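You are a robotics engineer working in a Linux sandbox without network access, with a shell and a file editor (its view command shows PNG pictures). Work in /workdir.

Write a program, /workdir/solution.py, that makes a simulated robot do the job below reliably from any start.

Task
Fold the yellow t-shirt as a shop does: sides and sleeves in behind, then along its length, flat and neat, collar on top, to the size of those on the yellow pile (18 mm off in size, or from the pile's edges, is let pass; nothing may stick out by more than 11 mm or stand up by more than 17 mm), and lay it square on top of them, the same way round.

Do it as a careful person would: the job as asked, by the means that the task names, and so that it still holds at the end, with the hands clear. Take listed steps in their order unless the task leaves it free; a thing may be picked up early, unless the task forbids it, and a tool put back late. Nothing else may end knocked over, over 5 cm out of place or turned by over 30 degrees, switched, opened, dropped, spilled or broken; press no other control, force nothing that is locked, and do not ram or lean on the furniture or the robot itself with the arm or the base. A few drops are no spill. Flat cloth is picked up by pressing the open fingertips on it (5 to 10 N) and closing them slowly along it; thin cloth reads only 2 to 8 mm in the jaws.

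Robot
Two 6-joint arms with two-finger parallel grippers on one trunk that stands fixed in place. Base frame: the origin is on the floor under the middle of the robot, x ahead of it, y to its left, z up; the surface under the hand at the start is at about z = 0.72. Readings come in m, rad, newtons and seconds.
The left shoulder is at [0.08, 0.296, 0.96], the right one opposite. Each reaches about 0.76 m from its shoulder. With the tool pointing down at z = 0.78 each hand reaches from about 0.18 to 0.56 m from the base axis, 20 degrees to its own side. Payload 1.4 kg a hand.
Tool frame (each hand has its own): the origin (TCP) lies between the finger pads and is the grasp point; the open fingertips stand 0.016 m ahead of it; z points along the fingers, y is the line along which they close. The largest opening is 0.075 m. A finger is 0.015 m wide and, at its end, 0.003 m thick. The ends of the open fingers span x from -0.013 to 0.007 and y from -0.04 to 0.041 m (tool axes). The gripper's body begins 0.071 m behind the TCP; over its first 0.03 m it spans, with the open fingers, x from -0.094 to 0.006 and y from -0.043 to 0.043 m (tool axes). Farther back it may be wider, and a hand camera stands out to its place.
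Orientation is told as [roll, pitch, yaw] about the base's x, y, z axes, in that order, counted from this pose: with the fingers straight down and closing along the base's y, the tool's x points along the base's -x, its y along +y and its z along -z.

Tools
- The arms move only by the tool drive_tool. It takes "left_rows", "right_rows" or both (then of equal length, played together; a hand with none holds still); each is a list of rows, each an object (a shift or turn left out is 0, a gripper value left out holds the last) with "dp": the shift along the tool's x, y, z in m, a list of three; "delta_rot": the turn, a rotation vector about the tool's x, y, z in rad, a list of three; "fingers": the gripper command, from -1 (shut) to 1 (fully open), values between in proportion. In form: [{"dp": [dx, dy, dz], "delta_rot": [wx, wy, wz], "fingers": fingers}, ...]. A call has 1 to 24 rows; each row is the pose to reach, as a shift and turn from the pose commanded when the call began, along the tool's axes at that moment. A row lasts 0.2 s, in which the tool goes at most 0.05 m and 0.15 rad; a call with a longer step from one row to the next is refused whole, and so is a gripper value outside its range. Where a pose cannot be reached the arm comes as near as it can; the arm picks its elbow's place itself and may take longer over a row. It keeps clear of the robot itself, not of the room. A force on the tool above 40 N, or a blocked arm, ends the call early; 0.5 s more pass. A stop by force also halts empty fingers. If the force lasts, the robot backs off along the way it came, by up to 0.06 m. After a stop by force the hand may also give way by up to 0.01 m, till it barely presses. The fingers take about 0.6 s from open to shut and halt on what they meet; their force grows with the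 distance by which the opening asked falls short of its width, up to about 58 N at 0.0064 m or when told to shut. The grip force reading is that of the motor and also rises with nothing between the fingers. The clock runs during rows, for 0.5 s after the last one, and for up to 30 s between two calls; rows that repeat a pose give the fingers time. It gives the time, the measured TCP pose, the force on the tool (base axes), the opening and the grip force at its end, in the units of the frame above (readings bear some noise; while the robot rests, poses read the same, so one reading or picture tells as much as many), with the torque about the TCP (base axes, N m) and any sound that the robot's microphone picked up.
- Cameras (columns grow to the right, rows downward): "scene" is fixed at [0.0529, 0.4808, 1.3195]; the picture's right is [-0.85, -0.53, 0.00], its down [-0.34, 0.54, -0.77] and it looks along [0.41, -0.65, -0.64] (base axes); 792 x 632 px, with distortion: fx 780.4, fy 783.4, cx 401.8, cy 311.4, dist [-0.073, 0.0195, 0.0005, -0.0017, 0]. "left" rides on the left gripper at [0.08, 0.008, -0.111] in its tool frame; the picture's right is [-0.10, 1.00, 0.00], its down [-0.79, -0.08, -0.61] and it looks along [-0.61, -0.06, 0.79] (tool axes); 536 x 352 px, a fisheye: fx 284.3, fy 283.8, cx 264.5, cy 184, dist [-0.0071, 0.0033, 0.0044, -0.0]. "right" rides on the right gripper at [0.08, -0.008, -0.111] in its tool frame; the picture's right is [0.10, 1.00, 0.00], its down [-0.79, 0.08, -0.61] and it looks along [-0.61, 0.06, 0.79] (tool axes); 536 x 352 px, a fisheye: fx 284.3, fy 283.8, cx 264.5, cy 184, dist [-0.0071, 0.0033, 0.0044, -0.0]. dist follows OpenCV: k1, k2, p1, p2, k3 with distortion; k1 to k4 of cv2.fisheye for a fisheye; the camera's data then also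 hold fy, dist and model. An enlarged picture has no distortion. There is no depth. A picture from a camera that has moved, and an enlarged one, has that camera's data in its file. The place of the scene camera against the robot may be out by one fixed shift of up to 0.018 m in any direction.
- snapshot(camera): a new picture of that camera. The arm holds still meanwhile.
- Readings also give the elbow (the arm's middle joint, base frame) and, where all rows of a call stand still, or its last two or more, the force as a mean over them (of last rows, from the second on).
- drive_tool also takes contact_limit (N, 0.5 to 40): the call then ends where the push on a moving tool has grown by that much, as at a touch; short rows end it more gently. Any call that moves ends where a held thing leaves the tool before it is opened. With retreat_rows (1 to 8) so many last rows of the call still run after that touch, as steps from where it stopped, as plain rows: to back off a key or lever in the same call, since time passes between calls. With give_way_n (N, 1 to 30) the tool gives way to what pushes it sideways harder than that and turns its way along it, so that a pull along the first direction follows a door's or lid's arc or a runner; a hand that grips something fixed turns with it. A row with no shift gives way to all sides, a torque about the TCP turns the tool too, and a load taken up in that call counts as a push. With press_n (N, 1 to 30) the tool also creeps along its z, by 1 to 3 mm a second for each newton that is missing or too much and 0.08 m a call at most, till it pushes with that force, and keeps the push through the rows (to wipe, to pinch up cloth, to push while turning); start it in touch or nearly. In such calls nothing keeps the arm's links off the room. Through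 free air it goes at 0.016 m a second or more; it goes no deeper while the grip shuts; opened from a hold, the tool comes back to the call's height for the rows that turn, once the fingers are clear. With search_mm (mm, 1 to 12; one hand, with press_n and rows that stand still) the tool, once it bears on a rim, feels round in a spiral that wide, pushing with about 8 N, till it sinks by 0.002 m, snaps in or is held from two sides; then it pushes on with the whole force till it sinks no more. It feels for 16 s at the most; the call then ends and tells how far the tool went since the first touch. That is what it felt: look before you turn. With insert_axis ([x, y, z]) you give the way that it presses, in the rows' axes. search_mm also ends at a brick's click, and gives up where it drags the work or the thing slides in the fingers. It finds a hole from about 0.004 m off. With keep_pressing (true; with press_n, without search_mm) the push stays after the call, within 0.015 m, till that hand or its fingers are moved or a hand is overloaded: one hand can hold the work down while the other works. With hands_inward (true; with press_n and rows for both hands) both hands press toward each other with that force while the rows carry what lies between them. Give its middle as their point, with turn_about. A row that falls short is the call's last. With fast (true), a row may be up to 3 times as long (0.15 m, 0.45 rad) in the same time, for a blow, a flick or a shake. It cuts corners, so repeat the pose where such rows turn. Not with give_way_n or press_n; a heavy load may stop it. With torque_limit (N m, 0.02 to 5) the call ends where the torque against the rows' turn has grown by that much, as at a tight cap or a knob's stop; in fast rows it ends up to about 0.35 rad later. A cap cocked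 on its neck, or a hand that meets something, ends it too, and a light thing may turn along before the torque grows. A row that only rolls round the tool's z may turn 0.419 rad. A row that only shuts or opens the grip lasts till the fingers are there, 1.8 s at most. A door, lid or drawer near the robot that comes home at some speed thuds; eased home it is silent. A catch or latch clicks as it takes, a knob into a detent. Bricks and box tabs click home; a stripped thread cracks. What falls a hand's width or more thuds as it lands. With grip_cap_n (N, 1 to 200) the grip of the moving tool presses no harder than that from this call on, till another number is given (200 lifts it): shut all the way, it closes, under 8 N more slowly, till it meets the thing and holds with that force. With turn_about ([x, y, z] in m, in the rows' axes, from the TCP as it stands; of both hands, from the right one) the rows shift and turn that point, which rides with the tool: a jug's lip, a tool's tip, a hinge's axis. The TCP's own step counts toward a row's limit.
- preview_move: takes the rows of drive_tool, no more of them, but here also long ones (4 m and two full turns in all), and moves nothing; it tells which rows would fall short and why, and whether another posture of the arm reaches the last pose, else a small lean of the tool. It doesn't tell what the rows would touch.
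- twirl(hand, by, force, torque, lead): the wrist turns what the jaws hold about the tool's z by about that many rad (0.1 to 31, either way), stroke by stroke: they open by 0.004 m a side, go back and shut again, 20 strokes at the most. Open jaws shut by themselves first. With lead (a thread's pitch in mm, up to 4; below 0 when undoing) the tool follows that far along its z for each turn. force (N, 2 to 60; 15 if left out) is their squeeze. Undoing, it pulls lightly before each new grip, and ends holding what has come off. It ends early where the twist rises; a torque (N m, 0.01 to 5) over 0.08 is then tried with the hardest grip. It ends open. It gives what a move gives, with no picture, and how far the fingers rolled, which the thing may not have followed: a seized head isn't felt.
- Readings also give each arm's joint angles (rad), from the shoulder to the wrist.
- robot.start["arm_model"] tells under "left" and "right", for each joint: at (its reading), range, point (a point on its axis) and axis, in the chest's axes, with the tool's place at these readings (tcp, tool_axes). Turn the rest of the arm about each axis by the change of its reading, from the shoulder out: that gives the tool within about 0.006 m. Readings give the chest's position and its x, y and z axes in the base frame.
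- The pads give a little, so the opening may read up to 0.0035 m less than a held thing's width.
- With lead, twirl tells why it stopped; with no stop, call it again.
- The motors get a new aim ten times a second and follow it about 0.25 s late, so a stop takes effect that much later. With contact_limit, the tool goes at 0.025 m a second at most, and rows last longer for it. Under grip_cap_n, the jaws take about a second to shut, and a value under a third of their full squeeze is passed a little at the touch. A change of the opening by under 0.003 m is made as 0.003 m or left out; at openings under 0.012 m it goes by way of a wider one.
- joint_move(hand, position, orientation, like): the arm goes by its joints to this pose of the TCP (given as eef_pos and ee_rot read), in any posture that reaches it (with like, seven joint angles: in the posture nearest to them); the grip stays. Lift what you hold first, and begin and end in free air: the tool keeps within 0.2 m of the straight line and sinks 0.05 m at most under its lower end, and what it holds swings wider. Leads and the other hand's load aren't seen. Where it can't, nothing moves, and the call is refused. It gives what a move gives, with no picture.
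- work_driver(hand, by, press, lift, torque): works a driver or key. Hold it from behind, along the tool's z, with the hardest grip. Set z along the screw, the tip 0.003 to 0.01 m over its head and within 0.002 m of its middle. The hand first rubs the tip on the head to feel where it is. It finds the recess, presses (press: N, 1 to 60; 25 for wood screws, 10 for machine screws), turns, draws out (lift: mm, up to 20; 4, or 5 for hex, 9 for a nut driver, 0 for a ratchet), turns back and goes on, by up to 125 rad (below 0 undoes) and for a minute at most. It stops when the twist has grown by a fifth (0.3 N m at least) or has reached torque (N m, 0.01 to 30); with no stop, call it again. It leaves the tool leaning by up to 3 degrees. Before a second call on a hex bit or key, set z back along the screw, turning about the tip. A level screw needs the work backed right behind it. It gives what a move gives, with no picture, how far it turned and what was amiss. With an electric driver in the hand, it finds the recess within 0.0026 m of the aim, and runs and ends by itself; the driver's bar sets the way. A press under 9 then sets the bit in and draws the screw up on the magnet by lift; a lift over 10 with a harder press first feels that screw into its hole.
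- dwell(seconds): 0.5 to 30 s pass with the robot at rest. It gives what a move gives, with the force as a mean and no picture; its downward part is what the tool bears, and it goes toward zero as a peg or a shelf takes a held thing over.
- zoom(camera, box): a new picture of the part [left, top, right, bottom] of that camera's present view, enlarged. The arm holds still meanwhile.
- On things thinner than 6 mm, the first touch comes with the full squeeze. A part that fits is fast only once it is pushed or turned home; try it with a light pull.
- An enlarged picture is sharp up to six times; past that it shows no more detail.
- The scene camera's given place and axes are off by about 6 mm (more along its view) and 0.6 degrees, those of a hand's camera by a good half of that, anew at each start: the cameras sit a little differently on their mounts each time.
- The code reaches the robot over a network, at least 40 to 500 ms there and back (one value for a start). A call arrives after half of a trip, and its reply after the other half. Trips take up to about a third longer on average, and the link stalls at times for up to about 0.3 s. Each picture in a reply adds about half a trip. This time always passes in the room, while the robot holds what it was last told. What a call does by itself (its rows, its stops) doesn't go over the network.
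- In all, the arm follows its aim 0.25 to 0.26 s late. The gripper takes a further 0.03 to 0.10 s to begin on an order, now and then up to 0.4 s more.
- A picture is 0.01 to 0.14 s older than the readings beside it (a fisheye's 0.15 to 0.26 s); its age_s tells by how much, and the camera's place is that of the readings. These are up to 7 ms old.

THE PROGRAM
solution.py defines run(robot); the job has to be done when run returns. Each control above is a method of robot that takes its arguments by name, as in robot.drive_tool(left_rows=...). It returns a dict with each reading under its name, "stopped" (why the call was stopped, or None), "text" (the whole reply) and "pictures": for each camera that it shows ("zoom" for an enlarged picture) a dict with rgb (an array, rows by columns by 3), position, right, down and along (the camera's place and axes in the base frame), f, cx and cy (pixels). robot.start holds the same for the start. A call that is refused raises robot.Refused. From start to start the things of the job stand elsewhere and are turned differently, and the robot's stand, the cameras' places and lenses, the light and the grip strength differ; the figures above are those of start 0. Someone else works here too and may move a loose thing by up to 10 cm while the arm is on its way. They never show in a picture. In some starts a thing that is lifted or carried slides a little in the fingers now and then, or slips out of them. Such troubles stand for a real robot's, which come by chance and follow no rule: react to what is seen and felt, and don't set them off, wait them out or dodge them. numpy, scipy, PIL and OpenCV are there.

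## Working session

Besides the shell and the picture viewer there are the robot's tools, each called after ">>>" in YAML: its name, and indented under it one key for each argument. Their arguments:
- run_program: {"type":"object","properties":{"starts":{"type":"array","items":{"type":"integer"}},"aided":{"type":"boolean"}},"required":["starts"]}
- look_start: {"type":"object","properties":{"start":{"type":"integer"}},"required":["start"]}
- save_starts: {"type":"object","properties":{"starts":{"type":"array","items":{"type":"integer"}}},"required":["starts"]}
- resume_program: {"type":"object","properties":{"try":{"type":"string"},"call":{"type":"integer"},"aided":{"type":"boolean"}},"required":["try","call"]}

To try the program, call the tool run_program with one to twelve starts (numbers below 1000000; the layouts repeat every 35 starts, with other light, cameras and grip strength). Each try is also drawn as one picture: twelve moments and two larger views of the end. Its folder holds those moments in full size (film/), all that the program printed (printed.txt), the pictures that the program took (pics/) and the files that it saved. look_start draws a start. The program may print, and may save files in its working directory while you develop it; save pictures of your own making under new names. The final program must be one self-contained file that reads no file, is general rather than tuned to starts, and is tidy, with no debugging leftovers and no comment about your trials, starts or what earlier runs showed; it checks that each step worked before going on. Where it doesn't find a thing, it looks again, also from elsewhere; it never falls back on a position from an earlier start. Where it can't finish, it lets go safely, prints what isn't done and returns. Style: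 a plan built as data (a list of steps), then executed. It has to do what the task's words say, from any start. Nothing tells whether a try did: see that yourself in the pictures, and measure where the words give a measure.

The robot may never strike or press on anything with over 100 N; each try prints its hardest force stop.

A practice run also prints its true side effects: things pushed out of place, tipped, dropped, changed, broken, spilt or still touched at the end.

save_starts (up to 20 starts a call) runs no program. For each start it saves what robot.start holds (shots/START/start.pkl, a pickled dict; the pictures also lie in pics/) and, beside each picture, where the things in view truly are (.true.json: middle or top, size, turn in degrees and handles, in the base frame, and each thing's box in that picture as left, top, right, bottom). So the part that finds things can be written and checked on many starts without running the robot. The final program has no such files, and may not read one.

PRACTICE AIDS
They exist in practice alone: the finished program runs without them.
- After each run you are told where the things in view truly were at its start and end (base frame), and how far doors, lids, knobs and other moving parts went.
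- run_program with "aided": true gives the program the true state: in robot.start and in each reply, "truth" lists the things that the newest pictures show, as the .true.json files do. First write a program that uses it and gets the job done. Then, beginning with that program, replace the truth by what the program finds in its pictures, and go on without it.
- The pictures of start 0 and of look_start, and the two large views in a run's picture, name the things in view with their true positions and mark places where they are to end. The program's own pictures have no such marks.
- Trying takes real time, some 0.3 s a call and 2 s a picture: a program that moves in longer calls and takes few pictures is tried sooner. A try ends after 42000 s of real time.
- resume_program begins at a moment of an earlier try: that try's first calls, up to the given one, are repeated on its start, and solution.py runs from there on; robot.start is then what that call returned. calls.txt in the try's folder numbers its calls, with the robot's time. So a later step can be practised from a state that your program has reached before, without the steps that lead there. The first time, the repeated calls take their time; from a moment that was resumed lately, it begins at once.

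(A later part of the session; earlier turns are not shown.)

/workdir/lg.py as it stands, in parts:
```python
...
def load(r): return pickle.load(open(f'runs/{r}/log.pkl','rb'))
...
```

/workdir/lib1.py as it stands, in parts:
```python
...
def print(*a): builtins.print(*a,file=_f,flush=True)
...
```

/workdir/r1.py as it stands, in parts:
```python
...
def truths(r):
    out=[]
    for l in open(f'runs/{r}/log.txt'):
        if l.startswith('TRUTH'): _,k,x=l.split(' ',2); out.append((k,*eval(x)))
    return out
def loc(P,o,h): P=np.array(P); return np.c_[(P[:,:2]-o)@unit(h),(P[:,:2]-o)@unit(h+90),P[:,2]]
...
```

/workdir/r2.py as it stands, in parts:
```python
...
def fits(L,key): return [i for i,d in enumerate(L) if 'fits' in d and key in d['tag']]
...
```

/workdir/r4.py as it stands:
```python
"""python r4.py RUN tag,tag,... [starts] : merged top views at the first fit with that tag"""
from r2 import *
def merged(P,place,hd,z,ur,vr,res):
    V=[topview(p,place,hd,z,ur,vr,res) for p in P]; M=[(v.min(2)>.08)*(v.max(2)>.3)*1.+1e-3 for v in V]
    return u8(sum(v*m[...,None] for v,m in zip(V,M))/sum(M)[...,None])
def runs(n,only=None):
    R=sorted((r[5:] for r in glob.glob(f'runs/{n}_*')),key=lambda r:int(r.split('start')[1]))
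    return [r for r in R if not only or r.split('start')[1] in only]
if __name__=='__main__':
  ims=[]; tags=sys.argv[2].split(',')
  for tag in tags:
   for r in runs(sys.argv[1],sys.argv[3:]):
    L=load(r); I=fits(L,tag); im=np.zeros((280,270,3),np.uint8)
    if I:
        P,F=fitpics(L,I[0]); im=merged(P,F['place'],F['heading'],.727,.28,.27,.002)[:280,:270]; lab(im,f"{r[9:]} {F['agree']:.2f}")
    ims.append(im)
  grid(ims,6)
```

View /workdir/v/m.jpg

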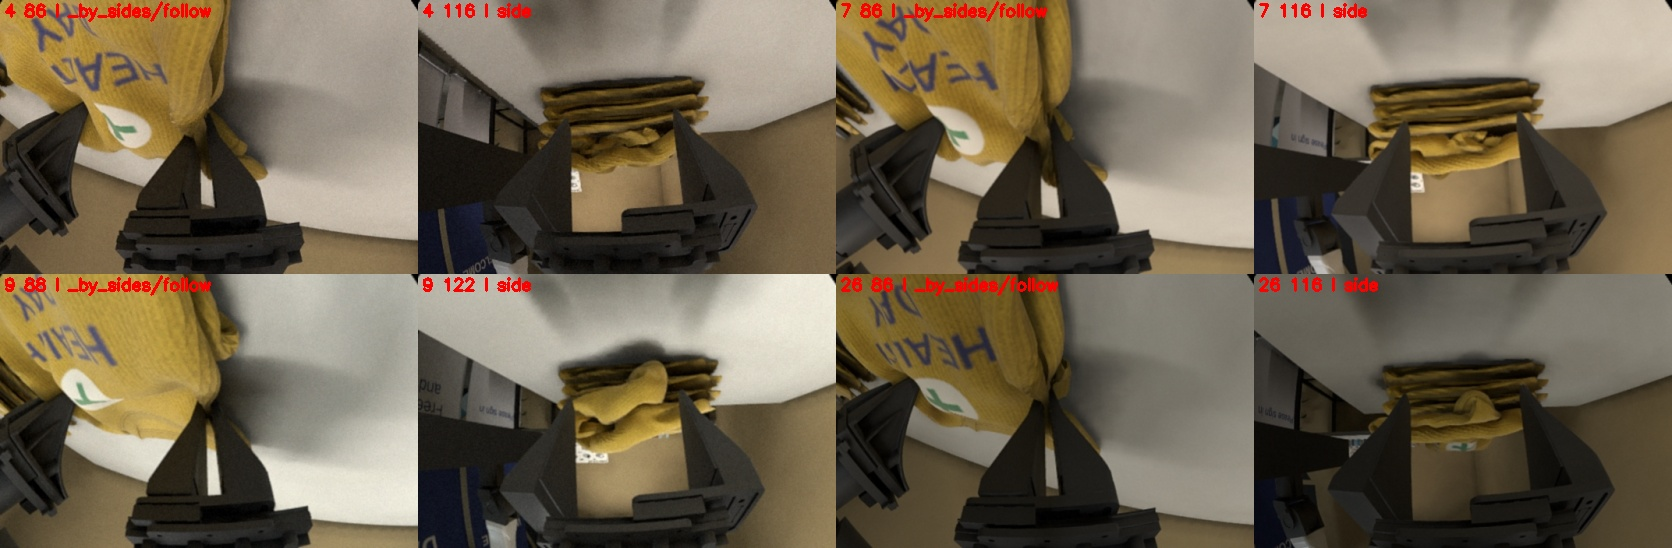

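```bash
cd /workdir && mkdir -p old/src024 && cp src/*.py old/src024/ && sed -n '/^def near_pile/,/^def pile_is_near/p;/^def push_pile/,/^def pile_is_home/p;/^def return_pile/,/^def pile_is_home/p' old/src019/e_job.py; grep -n "^STRIP_PLACE\|^FOLD_\|^LAY" old/src019/e_job.py; cat r1.py | head -50; python - <<'E'
from r4 import *
for r in runs('019')+runs('024'):
    T=truths(r); s=''
    for k,t,pl in T:
        if pl and len(pl)==3 and k in('survey','fetch_pile','return_pile'):
            o,h=np.array(pl[-1][0][:2]),pl[-1][1]; s+=f' {k[:5]} {o} {h:.0f} '+str([tuple(int(x*1e3) for x in q[:2]) for q in loc([p[0] for p in pl[:2]],o,h)])
    L=load(r); I=fits(L,'pile_is_near')
    tr=next((pl for k,t,pl in T if k=='fetch_pile' and pl),None)
    if I and tr: F=L[I[-1]]['fits'][-1]; s+=' est-true %s %.1f'%(np.round(loc([np.r_[F['place'],0]],np.array(tr[-1][0][:2]),tr[-1][1])[0,:2]*1e3),F['heading']-tr[-1][1])
    print(r[:3],r[9:],s)
E
```

```text
def near_pile(home):
    """The pile where both hands reach it, turned so that a straight push on its side takes it home."""
    y = -0.18
    place = np.array([np.clip(home.place[0] + (home.place[1] - y) * np.tan(np.radians(home.heading)), 0.39, 0.43), y])
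    return Thing(PILE, place, np.clip(bearing(home.place - place) + 90, -20, 20))


def fetch_pile(job):
    """Press on the middle of the pile and draw it."""
    job.find_pile()
    job.home = job.home or job.pile
    pile, goal = job.pile, near_pile(job.home)
    begin, way = np.r_[pile.place, PILE_TOP, pile.heading, 0, 0], np.r_[goal.place - pile.place, 0, goal.heading - pile.heading, 0, 0]
    steps = np.r_[0, eased(int(np.clip(np.linalg.norm(way[:2]) / 0.015, 8, 24)))]
    job.hands.slide({"right": begin + steps[:, None] * way}, 10, WIDE)
    job.pile = goal


def pile_is_near(job):
def push_pile(job, travel, heading):
    """Push on the lowest shirt's left side with both fingertips, and steer it to a heading on the way."""
    hands, pile = job.hands, job.pile
    steps = np.r_[0, eased(int(np.clip(travel / 0.013 + 3, 6, 20)))]
    headings = pile.heading + steps * np.clip(heading - pile.heading, -180 * travel, 180 * travel)
    ways = unit(headings - 90).T
    places = pile.place + np.cumsum(ways * np.diff(steps, prepend=0)[:, None], 0) * travel

    def at(i, back=0, z=TABLE + 0.011):
        return [*(places[i] - ways[i] * (WIDTH / 2 + back)), z, headings[i] + 90, -15, 0]

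    hands.move({"right": at(0, 0.045, 0.88)}, WIDE)
    hands.move({"right": at(0, 0.045)})
    hands.follow({"right": [at(0, 0.03), at(0, 0.015)] + [at(i) for i in range(len(steps))]})
    hands.follow({"right": curve([at(-1), at(-1, 0.03, TABLE + 0.02), at(-1, 0.04, 0.88)], 7)})
    job.pile = Thing(pile.shape, places[-1], headings[-1])


def return_pile(job):
def return_pile(job):
    """Push the pile home by stages, and turn it toward its first heading in the last one."""
    """Push the pile home by stages, and turn it toward its first heading in the last one."""
    if job.home is None:
    if job.home is None:
        return
        return
    job.hands.move({"left": PARKED})
    job.hands.move({"left": PARKED})
    for _ in range(4):
    for _ in range(4):
        way = job.home.place - job.pile.place
        way = job.home.place - job.pile.place
        left, straight = way @ unit(job.pile.heading - 90), bearing(way) + 90
        left, straight = way @ unit(job.pile.heading - 90), bearing(way) + 90
        if left < 0.015:
        if left < 0.015:
            break
            break
        if left > 0.16:
        if left > 0.16:
            push_pile(job, min(left - 0.1, 0.14), 1.5 * straight - 0.5 * job.pile.heading)
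            push_pile(job, min(left - 0.1, 0.14), 1.5 * straight - 0.5 * job.pile.heading)
        else:
        else:
            push_pile(job, left, np.average([2 * straight - job.pile.heading, job.home.heading], weights=[left ** 2, 0.19 ** 2]))
            push_pile(job, left, np.average([2 * straight - job.pile.heading, job.home.heading], weights=[left ** 2, 0.19 ** 2]))
        job.find_pile()
        job.find_pile()




def pile_is_home(job):
def pile_is_home(job):
13:STRIP_PLACE = np.array([0.43, 0.115])
14:FOLD_AT = -0.006
15:FOLD_SPAN, FOLD_TILTS, FOLD_OPENING, FOLD_FORCE = 0.16, (25, 20), 0.05, 15
16:LAY = [(0.145, 0.29, 45), (0.14, 0.235, 42), (0.01, 0.125, 33), (-0.06, 0.055, 26)]
from off import *
import sys
def truths(r):
    out=[]
    for l in open(f'runs/{r}/log.txt'):
        if l.startswith('TRUTH'): _,k,x=l.split(' ',2); out.append((k,*eval(x)))
    return out
def loc(P,o,h): P=np.array(P); return np.c_[(P[:,:2]-o)@unit(h),(P[:,:2]-o)@unit(h+90),P[:,2]]
def f(X,z=None): return ' '.join('(%4d %4d'%(x[0]*1e3,x[1]*1e3)+(')' if z is None else ' %3d)'%((x[2]-z)*1e3)) for x in X)
def order(X): return X[np.argsort(np.arctan2(X[:,1],X[:,0]))]
if __name__=='__main__':
  for r in sorted(glob.glob(f'runs/{sys.argv[1]}_*')):
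    r=r[5:]; print(r,open(f'runs/{r}/log.txt').readline().strip()[4:])
    for k,t,pl in truths(r):
        if t and k in('fold_sides','turn_strip'):
            nk=np.array(t['neck'][:2]); c=np.array(t['corners'])[:,:2]; hem=c[np.argsort(np.linalg.norm(c-nk,axis=1))[2:]].mean(0); h=bearing(nk-hem); o=nk-unit(h)*.2435
            print('   ',k[:6],f(order(loc(t['corners'],o,h))),'own',f(loc(t['own_corners'],o,h)),t['top_z'],t['lies_open'])
        if t and pl and k in('fold_onto_pile','pat'):
            o,h=np.array(pl[-1][0][:2]),pl[-1][1]
            print('   ',k[:6],f(order(loc(t['corners'],o,h))),'own',f(loc(t['own_corners']+[t['neck']],o,h),.782),t['top_z'],t['lies_open'])
019 3  surve [ 0.5 -0.5] 2 [(4, 3), (13, 0)] fetch [ 0.4 -0.2] 5 [(6, 5), (13, 1)] retur [ 0.5 -0.5] -3 [(9, 3), (15, -1)] est-true [-14.  -4.] -0.4
019 4  surve [ 0.3 -0.4] 0 [(3, 3), (11, -1)] fetch [ 0.4 -0.2] -19 [(2, 0), (10, -5)] retur [ 0.3 -0.4] -11 [(29, -2), (33, -9)] est-true [-11.  -3.] 0.1
019 5  surve [ 0.3 -0.4] 14 [(7, 8), (13, 2)] fetch [ 0.4 -0.2] -18 [(3, 1), (10, -6)] retur [ 0.3 -0.4] -6 [(4, -3), (9, -6)] est-true [-14.   3.] 0.7
019 7  surve [ 0.4 -0.3] -6 [(3, -1), (9, -5)] fetch [ 0.4 -0.2] -5 [(3, -2), (9, -5)] retur [ 0.4 -0.3] -7 [(8, -3), (13, -6)] est-true [-1. -1.] 0.6
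019 8  surve [ 0.4 -0.4] 3 [(6, 5), (13, 2)] fetch [ 0.4 -0.2] -12 [(4, -4), (11, -9)] retur [ 0.3 -0.4] 10 [(52, 2), (33, 1)] est-true [-4.  2.] 0.9
019 9  surve [ 0.5 -0.4] -1 [(2, 2), (11, -1)] fetch [ 0.4 -0.2] 20 [(5, 4), (10, -2)] retur [ 0.4 -0.4] 19 [(37, 4), (24, 0)] est-true [-8. -4.] -0.2
019 13  surve [ 0.3 -0.5] 14 [(7, 8), (13, 2)] fetch [ 0.4 -0.2] -8 [(3, -4), (10, -7)] retur [ 0.3 -0.5] 10 [(69, 6), (63, 4)] est-true [2. 2.] 0.7
019 16  surve [ 0.4 -0.3] 16 [(7, 8), (12, 1)] fetch [ 0.4 -0.2] -10 [(3, -4), (9, -8)] est-true [9. 8.] 3.6
019 26  surve [ 0.5 -0.3] 4 [(6, 5), (13, 2)] fetch [ 0.5 -0.2] 8 [(7, 8), (13, 3)] retur [ 0.5 -0.3] 0 [(3, 2), (12, -1)] est-true [-26.  -2.] 0.3
019 29  surve [ 0.5 -0.4] 2 [(4, 3), (13, 0)] fetch [ 0.4 -0.2] 5 [(7, 5), (13, 2)] retur [ 0.4 -0.4] 4 [(8, 3), (14, 1)] est-true [ 1. -2.] 1.4
019 30  surve [ 0.4 -0.4] -16 [(4, 0), (10, -8)] fetch [ 0.4 -0.2] -7 [(3, -3), (8, -6)] retur [ 0.4 -0.4] -17 [(6, 0), (12, -6)] est-true [ 1. -1.] 0.2
019 34  surve [ 0.3 -0.3] -6 [(3, -2), (8, -6)] fetch [ 0.4 -0.2] -19 [(3, 2), (10, -4)] retur [ 0.3 -0.3] -12 [(21, -2), (26, -9)] est-true [-2.  3.] -0.6
024 3  surve [ 0.5 -0.5] 2 [(4, 3), (13, 0)] fetch [ 0.4 -0.2] 2 [(4, 2), (12, 0)] est-true [-12.  -3.] -1.3
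024 4  surve [ 0.3 -0.4] 0 [(3, 3), (11, -1)] fetch [ 0.3 -0.2] 0 [(3, 3), (12, 0)] est-true [-12.   1.] -0.3
024 5  surve [ 0.3 -0.4] 14 [(7, 8), (13, 2)] fetch [ 0.3 -0.2] 14 [(7, 7), (13, 2)] est-true [-14.   6.] -0.1
024 7  surve [ 0.4 -0.3] -6 [(3, -1), (9, -5)] fetch [ 0.4 -0.2] -5 [(3, -1), (9, -5)] retur [ 0.4 -0.3] -7 [(4, -4), (10, -7)] est-true [1. 3.] 0.7
024 8  surve [ 0.4 -0.4] 3 [(6, 5), (13, 2)] fetch [ 0.3 -0.2] 3 [(7, 4), (13, 1)] retur [ 0.3 -0.4] 3 [(7, 4), (13, 2)] est-true [-6.  3.] 0.8
024 9  fetch [ 0.4 -0.3] 0 [(4, 3), (12, -1)] est-true [-3. -1.] -1.3
024 13  surve [ 0.3 -0.5] 14 [(7, 8), (13, 2)] fetch [ 0.3 -0.2] 14 [(7, 7), (12, 1)] est-true [-0. -2.] -0.1
024 16  surve [ 0.4 -0.3] 16 [(7, 8), (12, 1)] fetch [ 0.3 -0.3] 17 [(7, 7), (12, 0)] est-true [11.  0.] 2.7
024 26  surve [ 0.5 -0.3] 4 [(6, 5), (13, 2)] fetch [ 0.4 -0.2] 5 [(7, 6), (13, 2)] retur [ 0.4 -0.3] 10 [(3, 58), (13, 2)] est-true [-26.  -2.] -0.7
024 29  surve [ 0.5 -0.4] 2 [(4, 3), (13, 0)] fetch [ 0.4 -0.3] 2 [(5, 3), (13, 0)] retur [ 0.5 -0.4] 25 [(-9, 3), (-3, -3)] est-true [0. 0.] 1.0
024 30  surve [ 0.4 -0.4] -16 [(4, 0), (10, -8)] fetch [ 0.4 -0.2] -7 [(4, -4), (10, -7)] est-true [2. 1.] -0.5
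024 34  surve [ 0.3 -0.3] -6 [(3, -2), (8, -6)] fetch [ 0.3 -0.2] -6 [(3, -3), (8, -6)] retur [ 0.3 -0.3] -16 [(3, 1), (10, -7)] est-true [-2.  3.] -0.9
```

```bash
cd /workdir && ls && wc -l src/*.py && cat src/e_job.py
```

```text
build.py
cal1.py
cal2.py
cal3.py
cal4.py
cal5.py
cam.py
d2.py
d3.py
dry.py
e1.py
e2.py
e3.py
e4.py
e5.py
e6.py
fake.py
kin.py
lg.py
lib0.py
lib1.py
lib2.py
mk10.py
mk11.py
mk12.py
mk5.py
mk6.py
mk7.py
mk8.py
mk9.py
mkvar.py
mont.py
off.py
old
p1.py
p2.py
p3.py
pics
pl1.py
r1.py
r10.py
r11.py
r2.py
r3.py
r4.py
r5.py
r6.py
r7.py
r7old.py
r8.py
r9.py
rep.py
runs
seg.py
shots
solution.py
src
start0
t1.py
t10.py
t11.py
t12.py
t13.py
t2.py
t3.py
t4.py
t5.py
t6.py
t7.py
t8.py
t9.py
tfake.py
tmp
truths.py
v
vis0.py
w1.py
  169 src/a_geom.py
  197 src/b_vision.py
   30 src/c_shapes.py
  133 src/d_move.py
  395 src/e_job.py
   20 src/x_extra.py
   27 src/x_ghost.py
   66 src/z_dev.py
 1037 total


# ---------------------------------------------------------------- the job

ELSEWHERE = np.array([[0, 0, 0, 0, 0, 0], [0.03, 0.04, 0.05, 15, 0, 0], [-0.02, -0.04, 0.07, -15, -8, 0]])
SURVEY = [{"left": [0.28, 0.20, 0.975, -10, 0, 0], "right": [0.28, -0.30, 0.975, -10, 0, 0]},
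          {"left": [0.28, 0.20, 0.975, -35, 0, 0], "right": [0.28, -0.15, 0.975, 25, 0, 0]}]
PARKED = [0.32, 0.30, 0.96, -20, 0, 0]
SLANT = 53                            # the heading at which both hands reach the shirt's left side
SIDE_PINCHES = [(0.208, 0.106), (HEM + 0.025, 0.095)]
SIDE_SPAN = 0.428
SIDE_END = -0.018
SIDE_OPENING, SIDE_FORCE = 0.035, 7
STRIP_PLACE, SIDE_FOLD_X = np.array([0.5, 0.07]), 0.405
TURN_POINTS = [(0.11, 0.03), (-0.15, -0.03)]
FOLD_AT = -0.006
FOLD_SPAN, FOLD_TILTS, FOLD_OPENING, FOLD_FORCE = 0.165, (25, 25), 0.05, 12
FOLD_HEIGHT = None
BEHIND, PITCH, LEAN, BITE, CARRY_LEAN, SLING = 0.122, 20, 20, 0.045, 35, 0.55
GAP, GRIPPED = 0.012, 0.010
STAGES = (0.5, 0)
AGREE = 0.6


class Job:
    """The hands, and the shirt and the pile as last seen."""

    def __init__(self, robot):
        self.hands = Hands(robot)
        self.shirt = self.pile = self.home = None
        self.attempt = 0

    def sight(self, pictures, guess, doubt, least_edges=20):
        """The thing as the pictures show it, or None. The hands are then steered by what they saw."""
        thing = fit(pictures, guess, doubt, 2.5 * PLAY)
        if thing.edge_count < least_edges or thing.agreement < AGREE:
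            return None
        for picture in pictures:
            picture.arm.error = picture.error
        return thing

    def find(self, expected, view, name):
        """Look for a thing round the place where it is expected, from elsewhere if need be."""
        x, y = expected.place
        for shift in ELSEWHERE:
            for hand in view:
                self.hands.arms[hand].error = self.hands.arms[hand].usual_error
            self.hands.move({hand: view[hand] + shift for hand in view}, WIDE)
            pictures = self.hands.look(view)
            guess = search(pictures, expected.shape, (x - 0.13, x + 0.13, y - 0.13, y + 0.13), expected.heading + np.arange(-42, 43, 6))
            thing = self.sight(pictures, guess, 0.05, 35)
            if thing:
                return thing
        raise Trouble(f"the {name} is not to be seen as it should lie")

    def find_shirt(self):
        y = self.shirt.place[1]
        view = {"left": [0.30, y + 0.17, 0.965, -15, 0, 0], "right": [0.28, min(y - 0.17, -0.1), 0.965, 22, 0, 0]}
        self.shirt = self.find(self.shirt, view, "shirt")

    def find_pile(self):
        view = {"right": [*self.pile.at(-0.05, 0), self.pile.shape.top + 0.19, self.pile.heading, 0, 0]}
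        self.pile = self.find(self.pile, view, "pile")

    def look_again(self, thing, part):
        """A thing's place by the part of it that is in view; as it was, if that cannot be made out."""
        seen = self.sight(self.hands.look(), Thing(part, thing.place, thing.heading, thing.warp), 0.03)
        return Thing(thing.shape, seen.place, seen.heading, seen.warp) if seen else thing

    def take(self, poses_for, heights, opening, force):
        """Come down on the shirt by stages, see it anew from each, and pinch it."""
        for height in heights:
            self.hands.move(poses_for(height))
            self.shirt = self.look_again(self.shirt, self.shirt.shape)
        self.hands.pinch(poses_for(0), opening + 0.01 * self.attempt, force, (0.67, 0.33, 0) if self.attempt else STAGES)

    def turn(self, place, heading, points, yaw, opening, delay):
        """Slide the shirt to a new place and heading under both hands; a delay over 1 holds the shift back."""
        shirt, count = self.shirt, int(np.clip(abs(heading - self.shirt.heading) / 4.4, 10, 22))
        paths = {hand: [] for hand in HANDS}
        for k in np.r_[0, eased(count)]:
            stage = Thing(shirt.shape, shirt.place + (place - shirt.place) * k ** delay, shirt.heading + (heading - shirt.heading) * k, shirt.warp)
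            for hand, point in zip(HANDS, np.array(points) * (1 + 0.01 * k)):
                tilt = self.hands.arms[hand].tilt_needed(stage.at(*point), stage.heading + yaw) * (shirt.shape is STRIP)
                paths[hand].append([*stage.at(*point), shirt.shape.top, stage.heading + yaw, tilt, 0])
        self.hands.slide({hand: np.array(path) for hand, path in paths.items()}, 5, opening)
        self.shirt = Thing(shirt.shape, place, heading)

    def axis(self):
        """A point on the middle line of the strip or packet, abreast of the badge, and that line's heading."""
        shirt = self.shirt
        near, far = ((shirt.at(u, v) + shirt.at(u, -v)) / 2 for u, v in shirt.shape.anchors[[0, len(shirt.shape.anchors) // 2 - 1]])
        heading = bearing(far - near)
        return near + unit(heading) * ((shirt.at(*shirt.shape.badge) - near) @ unit(heading)), heading

    def fold_over(self, where, ways, counts):
        """Pinch the strip across, at a distance behind the badge, and take the pinch along ways of (ahead, height, swing)."""

        def row(ahead, height, swing, span=FOLD_SPAN):
            point, heading = self.axis()
            return [*(point + (ahead - where()) * unit(heading)), TABLE + height, heading, span, swing, *FOLD_TILTS]

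        self.take(lambda height: abreast(row(0, 0.013 + height, 0, FOLD_SPAN + max(height - 0.04, 0)), True), (0.12, 0.04), FOLD_OPENING, FOLD_FORCE)
        for way, count in zip(ways, counts):
            self.hands.carry(abreast(curve([row(*stage) for stage in way], count), True))
        *end, _, heading = row(*ways[-1][-1])[:4]
        self.hands.release(-0.012 * unit(heading), 0.04)
        return np.array(end), heading

    def take_by_sides(self):
        """Grip the middle of both side edges: one fingertip rests on the cloth, the other comes along the table.

        Gives the row with which the hands hold them."""
        hands, slant = self.hands, np.cos(np.radians(LEAN))
        wide, u = (BITE + GAP) / slant, self.shirt.shape.badge[0] + NECK - BADGE - BEHIND

        def row(outward, height, opening):
            left, right = self.shirt.at(u, HALF + 0.002), self.shirt.at(u, -HALF - 0.002)
            return [*(left + right) / 2, TABLE + height, self.axis()[1], np.linalg.norm(left - right) + 2 * outward, PITCH, LEAN, opening]

        for height in 0.11, 0.045:
            hands.move(astride(row(GAP + height / 5, height, wide)), wide)
            self.shirt = self.look_again(self.shirt, self.shirt.shape)
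        hands.press(astride(row(GAP + 0.002, 0.007, wide)), 6, wide, 7)
        for hand, pose in astride(row(GAP, 0, wide)).items():
            hands.arms[hand].height_error += pose[0, 2] - hands.now(hand)[2]
        held = row(GRIPPED * slant - BITE, 0.002, GRIPPED)
        rows = np.linspace(row(GAP, 0, wide), held, 7)
        openings = (rows[:-1, 7] + rows[1:, 7]) / 2
        hands.follow(astride(rows[[1, 2, 3, 4, 5, 6, 6, 6]]), np.r_[openings, 0, 0])
        hands.check_hold(TWO_PLIES)
        return np.array(held)

    def put_down(self, held):
        """Undo a grip on the side edges, and leave outward and upward."""
        slant = np.cos(np.radians(held[6]))
        opened = held + [0, 0, 0, 0, 2 * (BITE + GAP - GRIPPED * slant), 0, 0, min((BITE + GAP) / slant, 0.07) - GRIPPED]
        rows = np.vstack([np.linspace(held, opened, 5)[1:], curve([opened, opened + [0, 0, 0.012, 0, 0.03, 0, 0, 0], opened + [0, 0, 0.08, 0, 0.05, 0, 0, 0]], 5)])
        self.hands.follow(astride(rows), np.r_[held[7], rows[:-1, 7]])

    def pile_left(self):
        return max(self.pile.at(u, WIDTH / 2 + 0.008)[1] for u in (-LENGTH / 2, LENGTH / 2))

    def let_go(self):
        """Lay down what the hands hold, open them and raise them."""
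        hands = self.hands
        if any(HOLDING < arm.opening < 0.022 for arm in hands.arms.values()):
            tips = [arm.tip() for arm in hands.arms.values()]
            floor = PILE_TOP if any(np.linalg.norm(tip[:2] - self.pile.place) < 0.16 for tip in tips) else TABLE
            goals = hands.shifted(HANDS, [0, 0, min(floor + 0.03 - min(tip[2] for tip in tips), 0)])
            hands.move({hand: goal * [1, 1, 1, 1, 1, 0.4] for hand, goal in goals.items()})
        hands.release([0, 0], 0.04)


def survey(job):
    """Find the shirt and the pile, and learn the arms' errors from the shirt's known outline."""
    pictures = []
    for view in SURVEY:
        job.hands.move({hand: view[hand] + ELSEWHERE[job.attempt] for hand in HANDS}, WIDE)
        pictures += job.hands.look()
    guess = search(pictures, FLAT, (0.28, 0.64, -0.2, 0.28), np.arange(-40, 41, 5))
    shirt = fit(pictures, guess, 0.05, ERROR_SPREAD, (0.06, 0.045, 0.03, 0.018, 0.01, 0.008))
    if shirt.edge_count < 120 or shirt.agreement < 0.85:
        raise Trouble("no yellow t-shirt is seen lying flat")
    for arm in job.hands.arms.values():
        arm.usual_error = arm.error = np.mean([picture.error for picture in pictures if picture.arm is arm], 0)
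    job.shirt = Thing(SHIRT, shirt.place, shirt.heading)
    area = (0.22, 0.58, -0.64, min(shirt.place[1] - 0.27, -0.18))
    job.pile = search([picture for picture in pictures if picture.arm.hand == "right"], PILE, area, np.arange(-40, 41, 5))


def pile_is_seen(job):
    job.find_pile()


def turn_shirt(job):
    job.find_shirt()
    shirt = job.shirt
    room = np.clip(job.pile_left() + 0.315 - shirt.place[1], 0, 0.03) * (job.attempt == 0)
    sleeve = np.clip(0.61 - shirt.at(0, 0.17)[0], 0.07, 0.1)
    job.turn(np.array([0.495, shirt.place[1] + room]), SLANT, [(sleeve, 0.17), (-0.14, -0.115)], -40, 0.05, 0.8)


def side_is_in_reach(job):
    job.find_shirt()
    far, near = (job.shirt.at(*pinch)[0] for pinch in SIDE_PINCHES)
    if abs(job.shirt.heading - SLANT) > 12 or near < 0.245 or far > 0.58:
        raise Trouble("the shirt's left side is out of reach")


def fold_sides(job):
    """Hang the shirt from its left fold, lay its right side down, and lay the body back over it."""
    hands = job.hands
    tilt = hands.arms["left"].tilt_needed(job.shirt.at(*SIDE_PINCHES[0]), job.shirt.heading)

    def over(height):
        return np.r_[between(*(job.shirt.at(*pinch) for pinch in SIDE_PINCHES), SHIRT.top + height), 0, tilt, 0]

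    def at(out, height, swing, rise):
        return [*(origin + out * unit(-3)), TABLE + height, -3, SIDE_SPAN, swing, 8, 0, *unit(180 - rise)]

    job.take(lambda height: abreast(over(height), False), (0.08, 0.03), SIDE_OPENING, SIDE_FORCE)
    begin = np.r_[over(0), 0, 0]
    origin = np.array([SIDE_FOLD_X, max(job.pile_left() + 0.275, min(0.03, job.shirt.place[1] + 0.04))])
    lifted = [*(begin[:2] + [0.012, -0.008]), TABLE + 0.08, begin[3] + 2, SIDE_SPAN, 7, tilt, 0, 0, 0]
    swung = [*((begin[:2] + origin) / 2 + [0.02, 0]), TABLE + 0.27, (begin[3] - 3) / 2, SIDE_SPAN, 26, tilt / 2 + 8, 4, 0, 0]
    hanging, spread = at(0, 0.41, 46, 90), at(0.19, 0.2, 36, 90)
    for waypoints, count in [
            ([begin, lifted], 4),
            ([lifted, swung, hanging], 13),
            ([hanging, at(0.02, 0.37, 44, 90), spread], 10),
            ([spread, at(SIDE_END + 0.118, 0.118, 27, 45), at(SIDE_END + 0.022, 0.035, 25, 10), at(SIDE_END, 0.014, 25, 0)], 12)]:
        rows = curve(waypoints, count)
        paths = abreast(rows[:, :8], False)
        for hand, (_, v) in zip(HANDS, SIDE_PINCHES):
            paths[hand][:, [0, 2]] += 2 * (v - 0.095) * rows[:, 8:]
        hands.carry(paths)
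    hands.release([-0.02, 0])
    job.shirt = Thing(STRIP, origin + (SIDE_END + 0.093) * unit(-3), 88)


def sides_are_in(job):
    job.find_shirt()


def turn_strip(job):
    job.turn(STRIP_PLACE, -3, TURN_POINTS, -25, WIDE, 2)


def strip_is_ahead(job):
    job.find_shirt()
    if abs(job.shirt.heading) > 16 or np.linalg.norm(job.shirt.place - STRIP_PLACE) > 0.04:
        raise Trouble("the strip does not lie straight ahead")


def fold_in_half(job):
    """Lift the strip by its middle till the hem's half hangs, and lay it down backward with that half below."""
    h, lower = FOLD_HEIGHT, FOLD_AT - HEM - 0.005
    if h:
        trail, end = np.interp(h, [0.11, 0.13, 0.15, 0.17, 0.19], [0.155, 0.135, 0.113, 0.088, 0.06]), 0.272 - job.shirt.at(FOLD_AT, 0)[0]
        ahead = end + 0.21 + trail
        top, over = (ahead, h, 25), (end + 0.075, h, 18)
        ways, counts = [[(0, 0.013, 0), (0.35 * ahead, 0.08, 10), top], [top, over], [over, (end + 0.025, 0.06, 12), (end, 0.018, 9)]], [8, 10, 8]
    else:
        top, end = (0.07, lower + 0.004, 25), 0.075 - lower
        ways, counts = [[(0, 0.013, 0), (0.02, 0.09, 10), top],
                        [top, (0.062, lower - 0.025, 25), (end + 0.08, 0.65 * lower, 22), (end + 0.012, 0.045, 18), (end, 0.016, 16)]], [9, 13]
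    end, heading = job.fold_over(lambda: BADGE - FOLD_AT, ways, counts)
    job.shirt = Thing(PACKET, end + 0.118 * unit(heading), heading)


def packet_is_folded(job):
    job.find_shirt()


def near_pile(job):
    """The pile where both hands reach it, if possible so that a straight push on its side takes it home."""
    home, y = job.home, min(job.shirt.place[1] - 0.31, -0.24)
    x = np.clip(home.place[0] + (home.place[1] - y) * np.tan(np.radians(home.heading)), 0.32, 0.385)
    return Thing(PILE, [x, y], max(home.heading, -8))


def fetch_pile(job):
    """Press on the middle of the pile and draw it."""
    job.find_pile()
    job.home = job.home or job.pile
    pile, goal = job.pile, near_pile(job)
    begin, way = np.r_[pile.place, PILE_TOP, pile.heading, 0, 0], np.r_[goal.place - pile.place, 0, goal.heading - pile.heading, 0, 0]
    way[:2] += 0.01 * unit(bearing(way))
    steps = np.r_[0, eased(int(np.clip(np.linalg.norm(way[:2]) / 0.015, 8, 24)))]
    job.hands.slide({"right": begin + steps[:, None] * way}, 10, WIDE)
    job.pile = goal


def pile_is_near(job):
    job.find_pile()
    if np.linalg.norm(job.pile.place - near_pile(job).place) > 0.035:
        raise Trouble("the pile is not within reach of both hands")


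def lay_on_pile(job):
    """Take the packet by both sides, carry it as a sling, set its middle on the pile and spread it."""
    hands = job.hands
    held = job.take_by_sides()
    half = held[4] / 2 - GRIPPED
    length = (held[:2] - job.shirt.at(PACKET_SIDE[0][0], 0)) @ unit(held[3]) + BEHIND
    goal = job.pile.at(0.003 + length / 2 - BEHIND, -0.005)

    def slung(place, heading, floor, shares, leans):
        shares = np.atleast_1d(shares)
        heights = floor + 0.9 * half * np.sqrt(1 - shares ** 2)
        return np.column_stack(np.broadcast_arrays(*place, heights, heading, 2 * (half * shares + GRIPPED), PITCH, leans, GRIPPED))

    shares = np.cos(np.arccos(SLING) * np.r_[0, eased(6)])
    raised = slung(held[:2], held[3], held[2], shares, np.linspace(LEAN, CARRY_LEAN, 7))
    spread = slung(goal, job.pile.heading, PILE_TOP + 0.006, shares[::-1], CARRY_LEAN)
    high, over = (np.r_[row[:2], spread[0, 2] + 0.065, row[3:]] for row in (raised[-1], spread[0]))
    for rows in raised[1:], curve([raised[-1], high], 6), curve([high, over], 10), curve([over, spread[0]], 5), spread[1:]:
        hands.carry(astride(rows))
    job.put_down(spread[-1])
    hands.move({"left": PARKED, "right": [*job.pile.at(-0.05, -0.06), 0.98, job.pile.heading + 20, 0, 0]}, WIDE)
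    job.pile = Thing(ON_PILE, job.pile.place, job.pile.heading)


def shirt_is_on_pile(job):
    job.find_pile()


def push_pile(job, forward, travel, heading):
    """Push on the lowest shirt's near end or left side with both fingertips, and steer it to a heading on the way."""
    hands, pile = job.hands, job.pile
    aim, depth, yaw, tilt = (0, LENGTH / 2 - 0.008, 0, 15) if forward else (-90, WIDTH / 2, 90, -15)
    steps = np.r_[0, eased(int(np.clip(travel / 0.015 + 3, 5, 20)))]
    headings = pile.heading + steps * np.clip(heading - pile.heading, -150 * travel, 150 * travel)
    ways = unit(headings + aim).T
    places = pile.place + np.cumsum(ways * np.diff(steps, prepend=0)[:, None], 0) * travel

    def at(i, back=0, z=TABLE + 0.011):
        return [*(places[i] - ways[i] * (depth + back)), z, headings[i] + yaw, tilt, 0]

    hands.move({"right": at(0, 0.035, 0.88)}, WIDE)
    hands.move({"right": at(0, 0.035)})
    hands.follow({"right": [at(0, 0.025), at(0, 0.012)] + [at(i) for i in range(len(steps))]})
    hands.follow({"right": curve([at(-1), at(-1, 0.03, TABLE + 0.02), at(-1, 0.04, 0.88)], 7)})
    job.pile = Thing(pile.shape, places[-1], headings[-1])


def return_pile(job):
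    """Push the pile home by stages, to the right and then forward."""
    if job.home is None:
        return
    job.hands.move({"left": PARKED})
    for _ in range(5):
        way = job.home.place - job.pile.place
        ahead, right = way @ unit(job.pile.heading), way @ unit(job.pile.heading - 90)
        if right > 0.018:
            straight = np.clip(bearing(way) + 90, job.home.heading - 12, job.home.heading + 12)
            push_pile(job, False, min(right, 0.17), straight if right > 0.1 else job.home.heading)
        elif ahead > 0.018:
            push_pile(job, True, ahead, job.home.heading)
        else:
            break
        job.find_pile()


def pile_is_home(job):
    if job.home and (np.linalg.norm(job.home.place - job.pile.place) > 0.04 or abs(job.home.heading - job.pile.heading) > 25):
        raise Trouble("the pile is not back in its place")


Step = namedtuple("Step", "name action check tries tidying", defaults=(3, False))

PLAN = [
    Step("find the shirt and the pile", survey, pile_is_seen),
    Step("turn the shirt within reach of both hands", turn_shirt, side_is_in_reach),
    Step("fold the sides and sleeves in behind", fold_sides, sides_are_in),
    Step("turn the shirt back", turn_strip, strip_is_ahead),
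    Step("fold the shirt along its length", fold_in_half, packet_is_folded),
    Step("draw the pile within reach", fetch_pile, pile_is_near),
    Step("lay the shirt on the pile", lay_on_pile, shirt_is_on_pile),
    Step("push the pile back to its place", return_pile, pile_is_home, 1, True),
]


def carry_out(job, step):
    """Do a step till its check passes. Gives what is wrong in the end, or None."""
    before = job.shirt and job.shirt.shape, job.pile and job.pile.shape
    for job.attempt in range(step.tries):
        try:
            if job.attempt and step.action in (fold_sides, turn_strip, fold_in_half, lay_on_pile):
                job.find_shirt()
            step.action(job)
            step.check(job)
            return None
        except Trouble as trouble:
            wrong = trouble
            try:
                job.let_go()
            except Trouble:
                break
            if before[0] and before != (job.shirt.shape, job.pile.shape):
                break
    return wrong


def run(robot):
    job, failed = Job(robot), False
    for step in PLAN:
        if failed and not step.tidying:
            print(f"Not done: {step.name}.")
            continue
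        wrong = carry_out(job, step)
        if wrong:
            print(f"Not done: {step.name} ({wrong}).")
            failed = True
```

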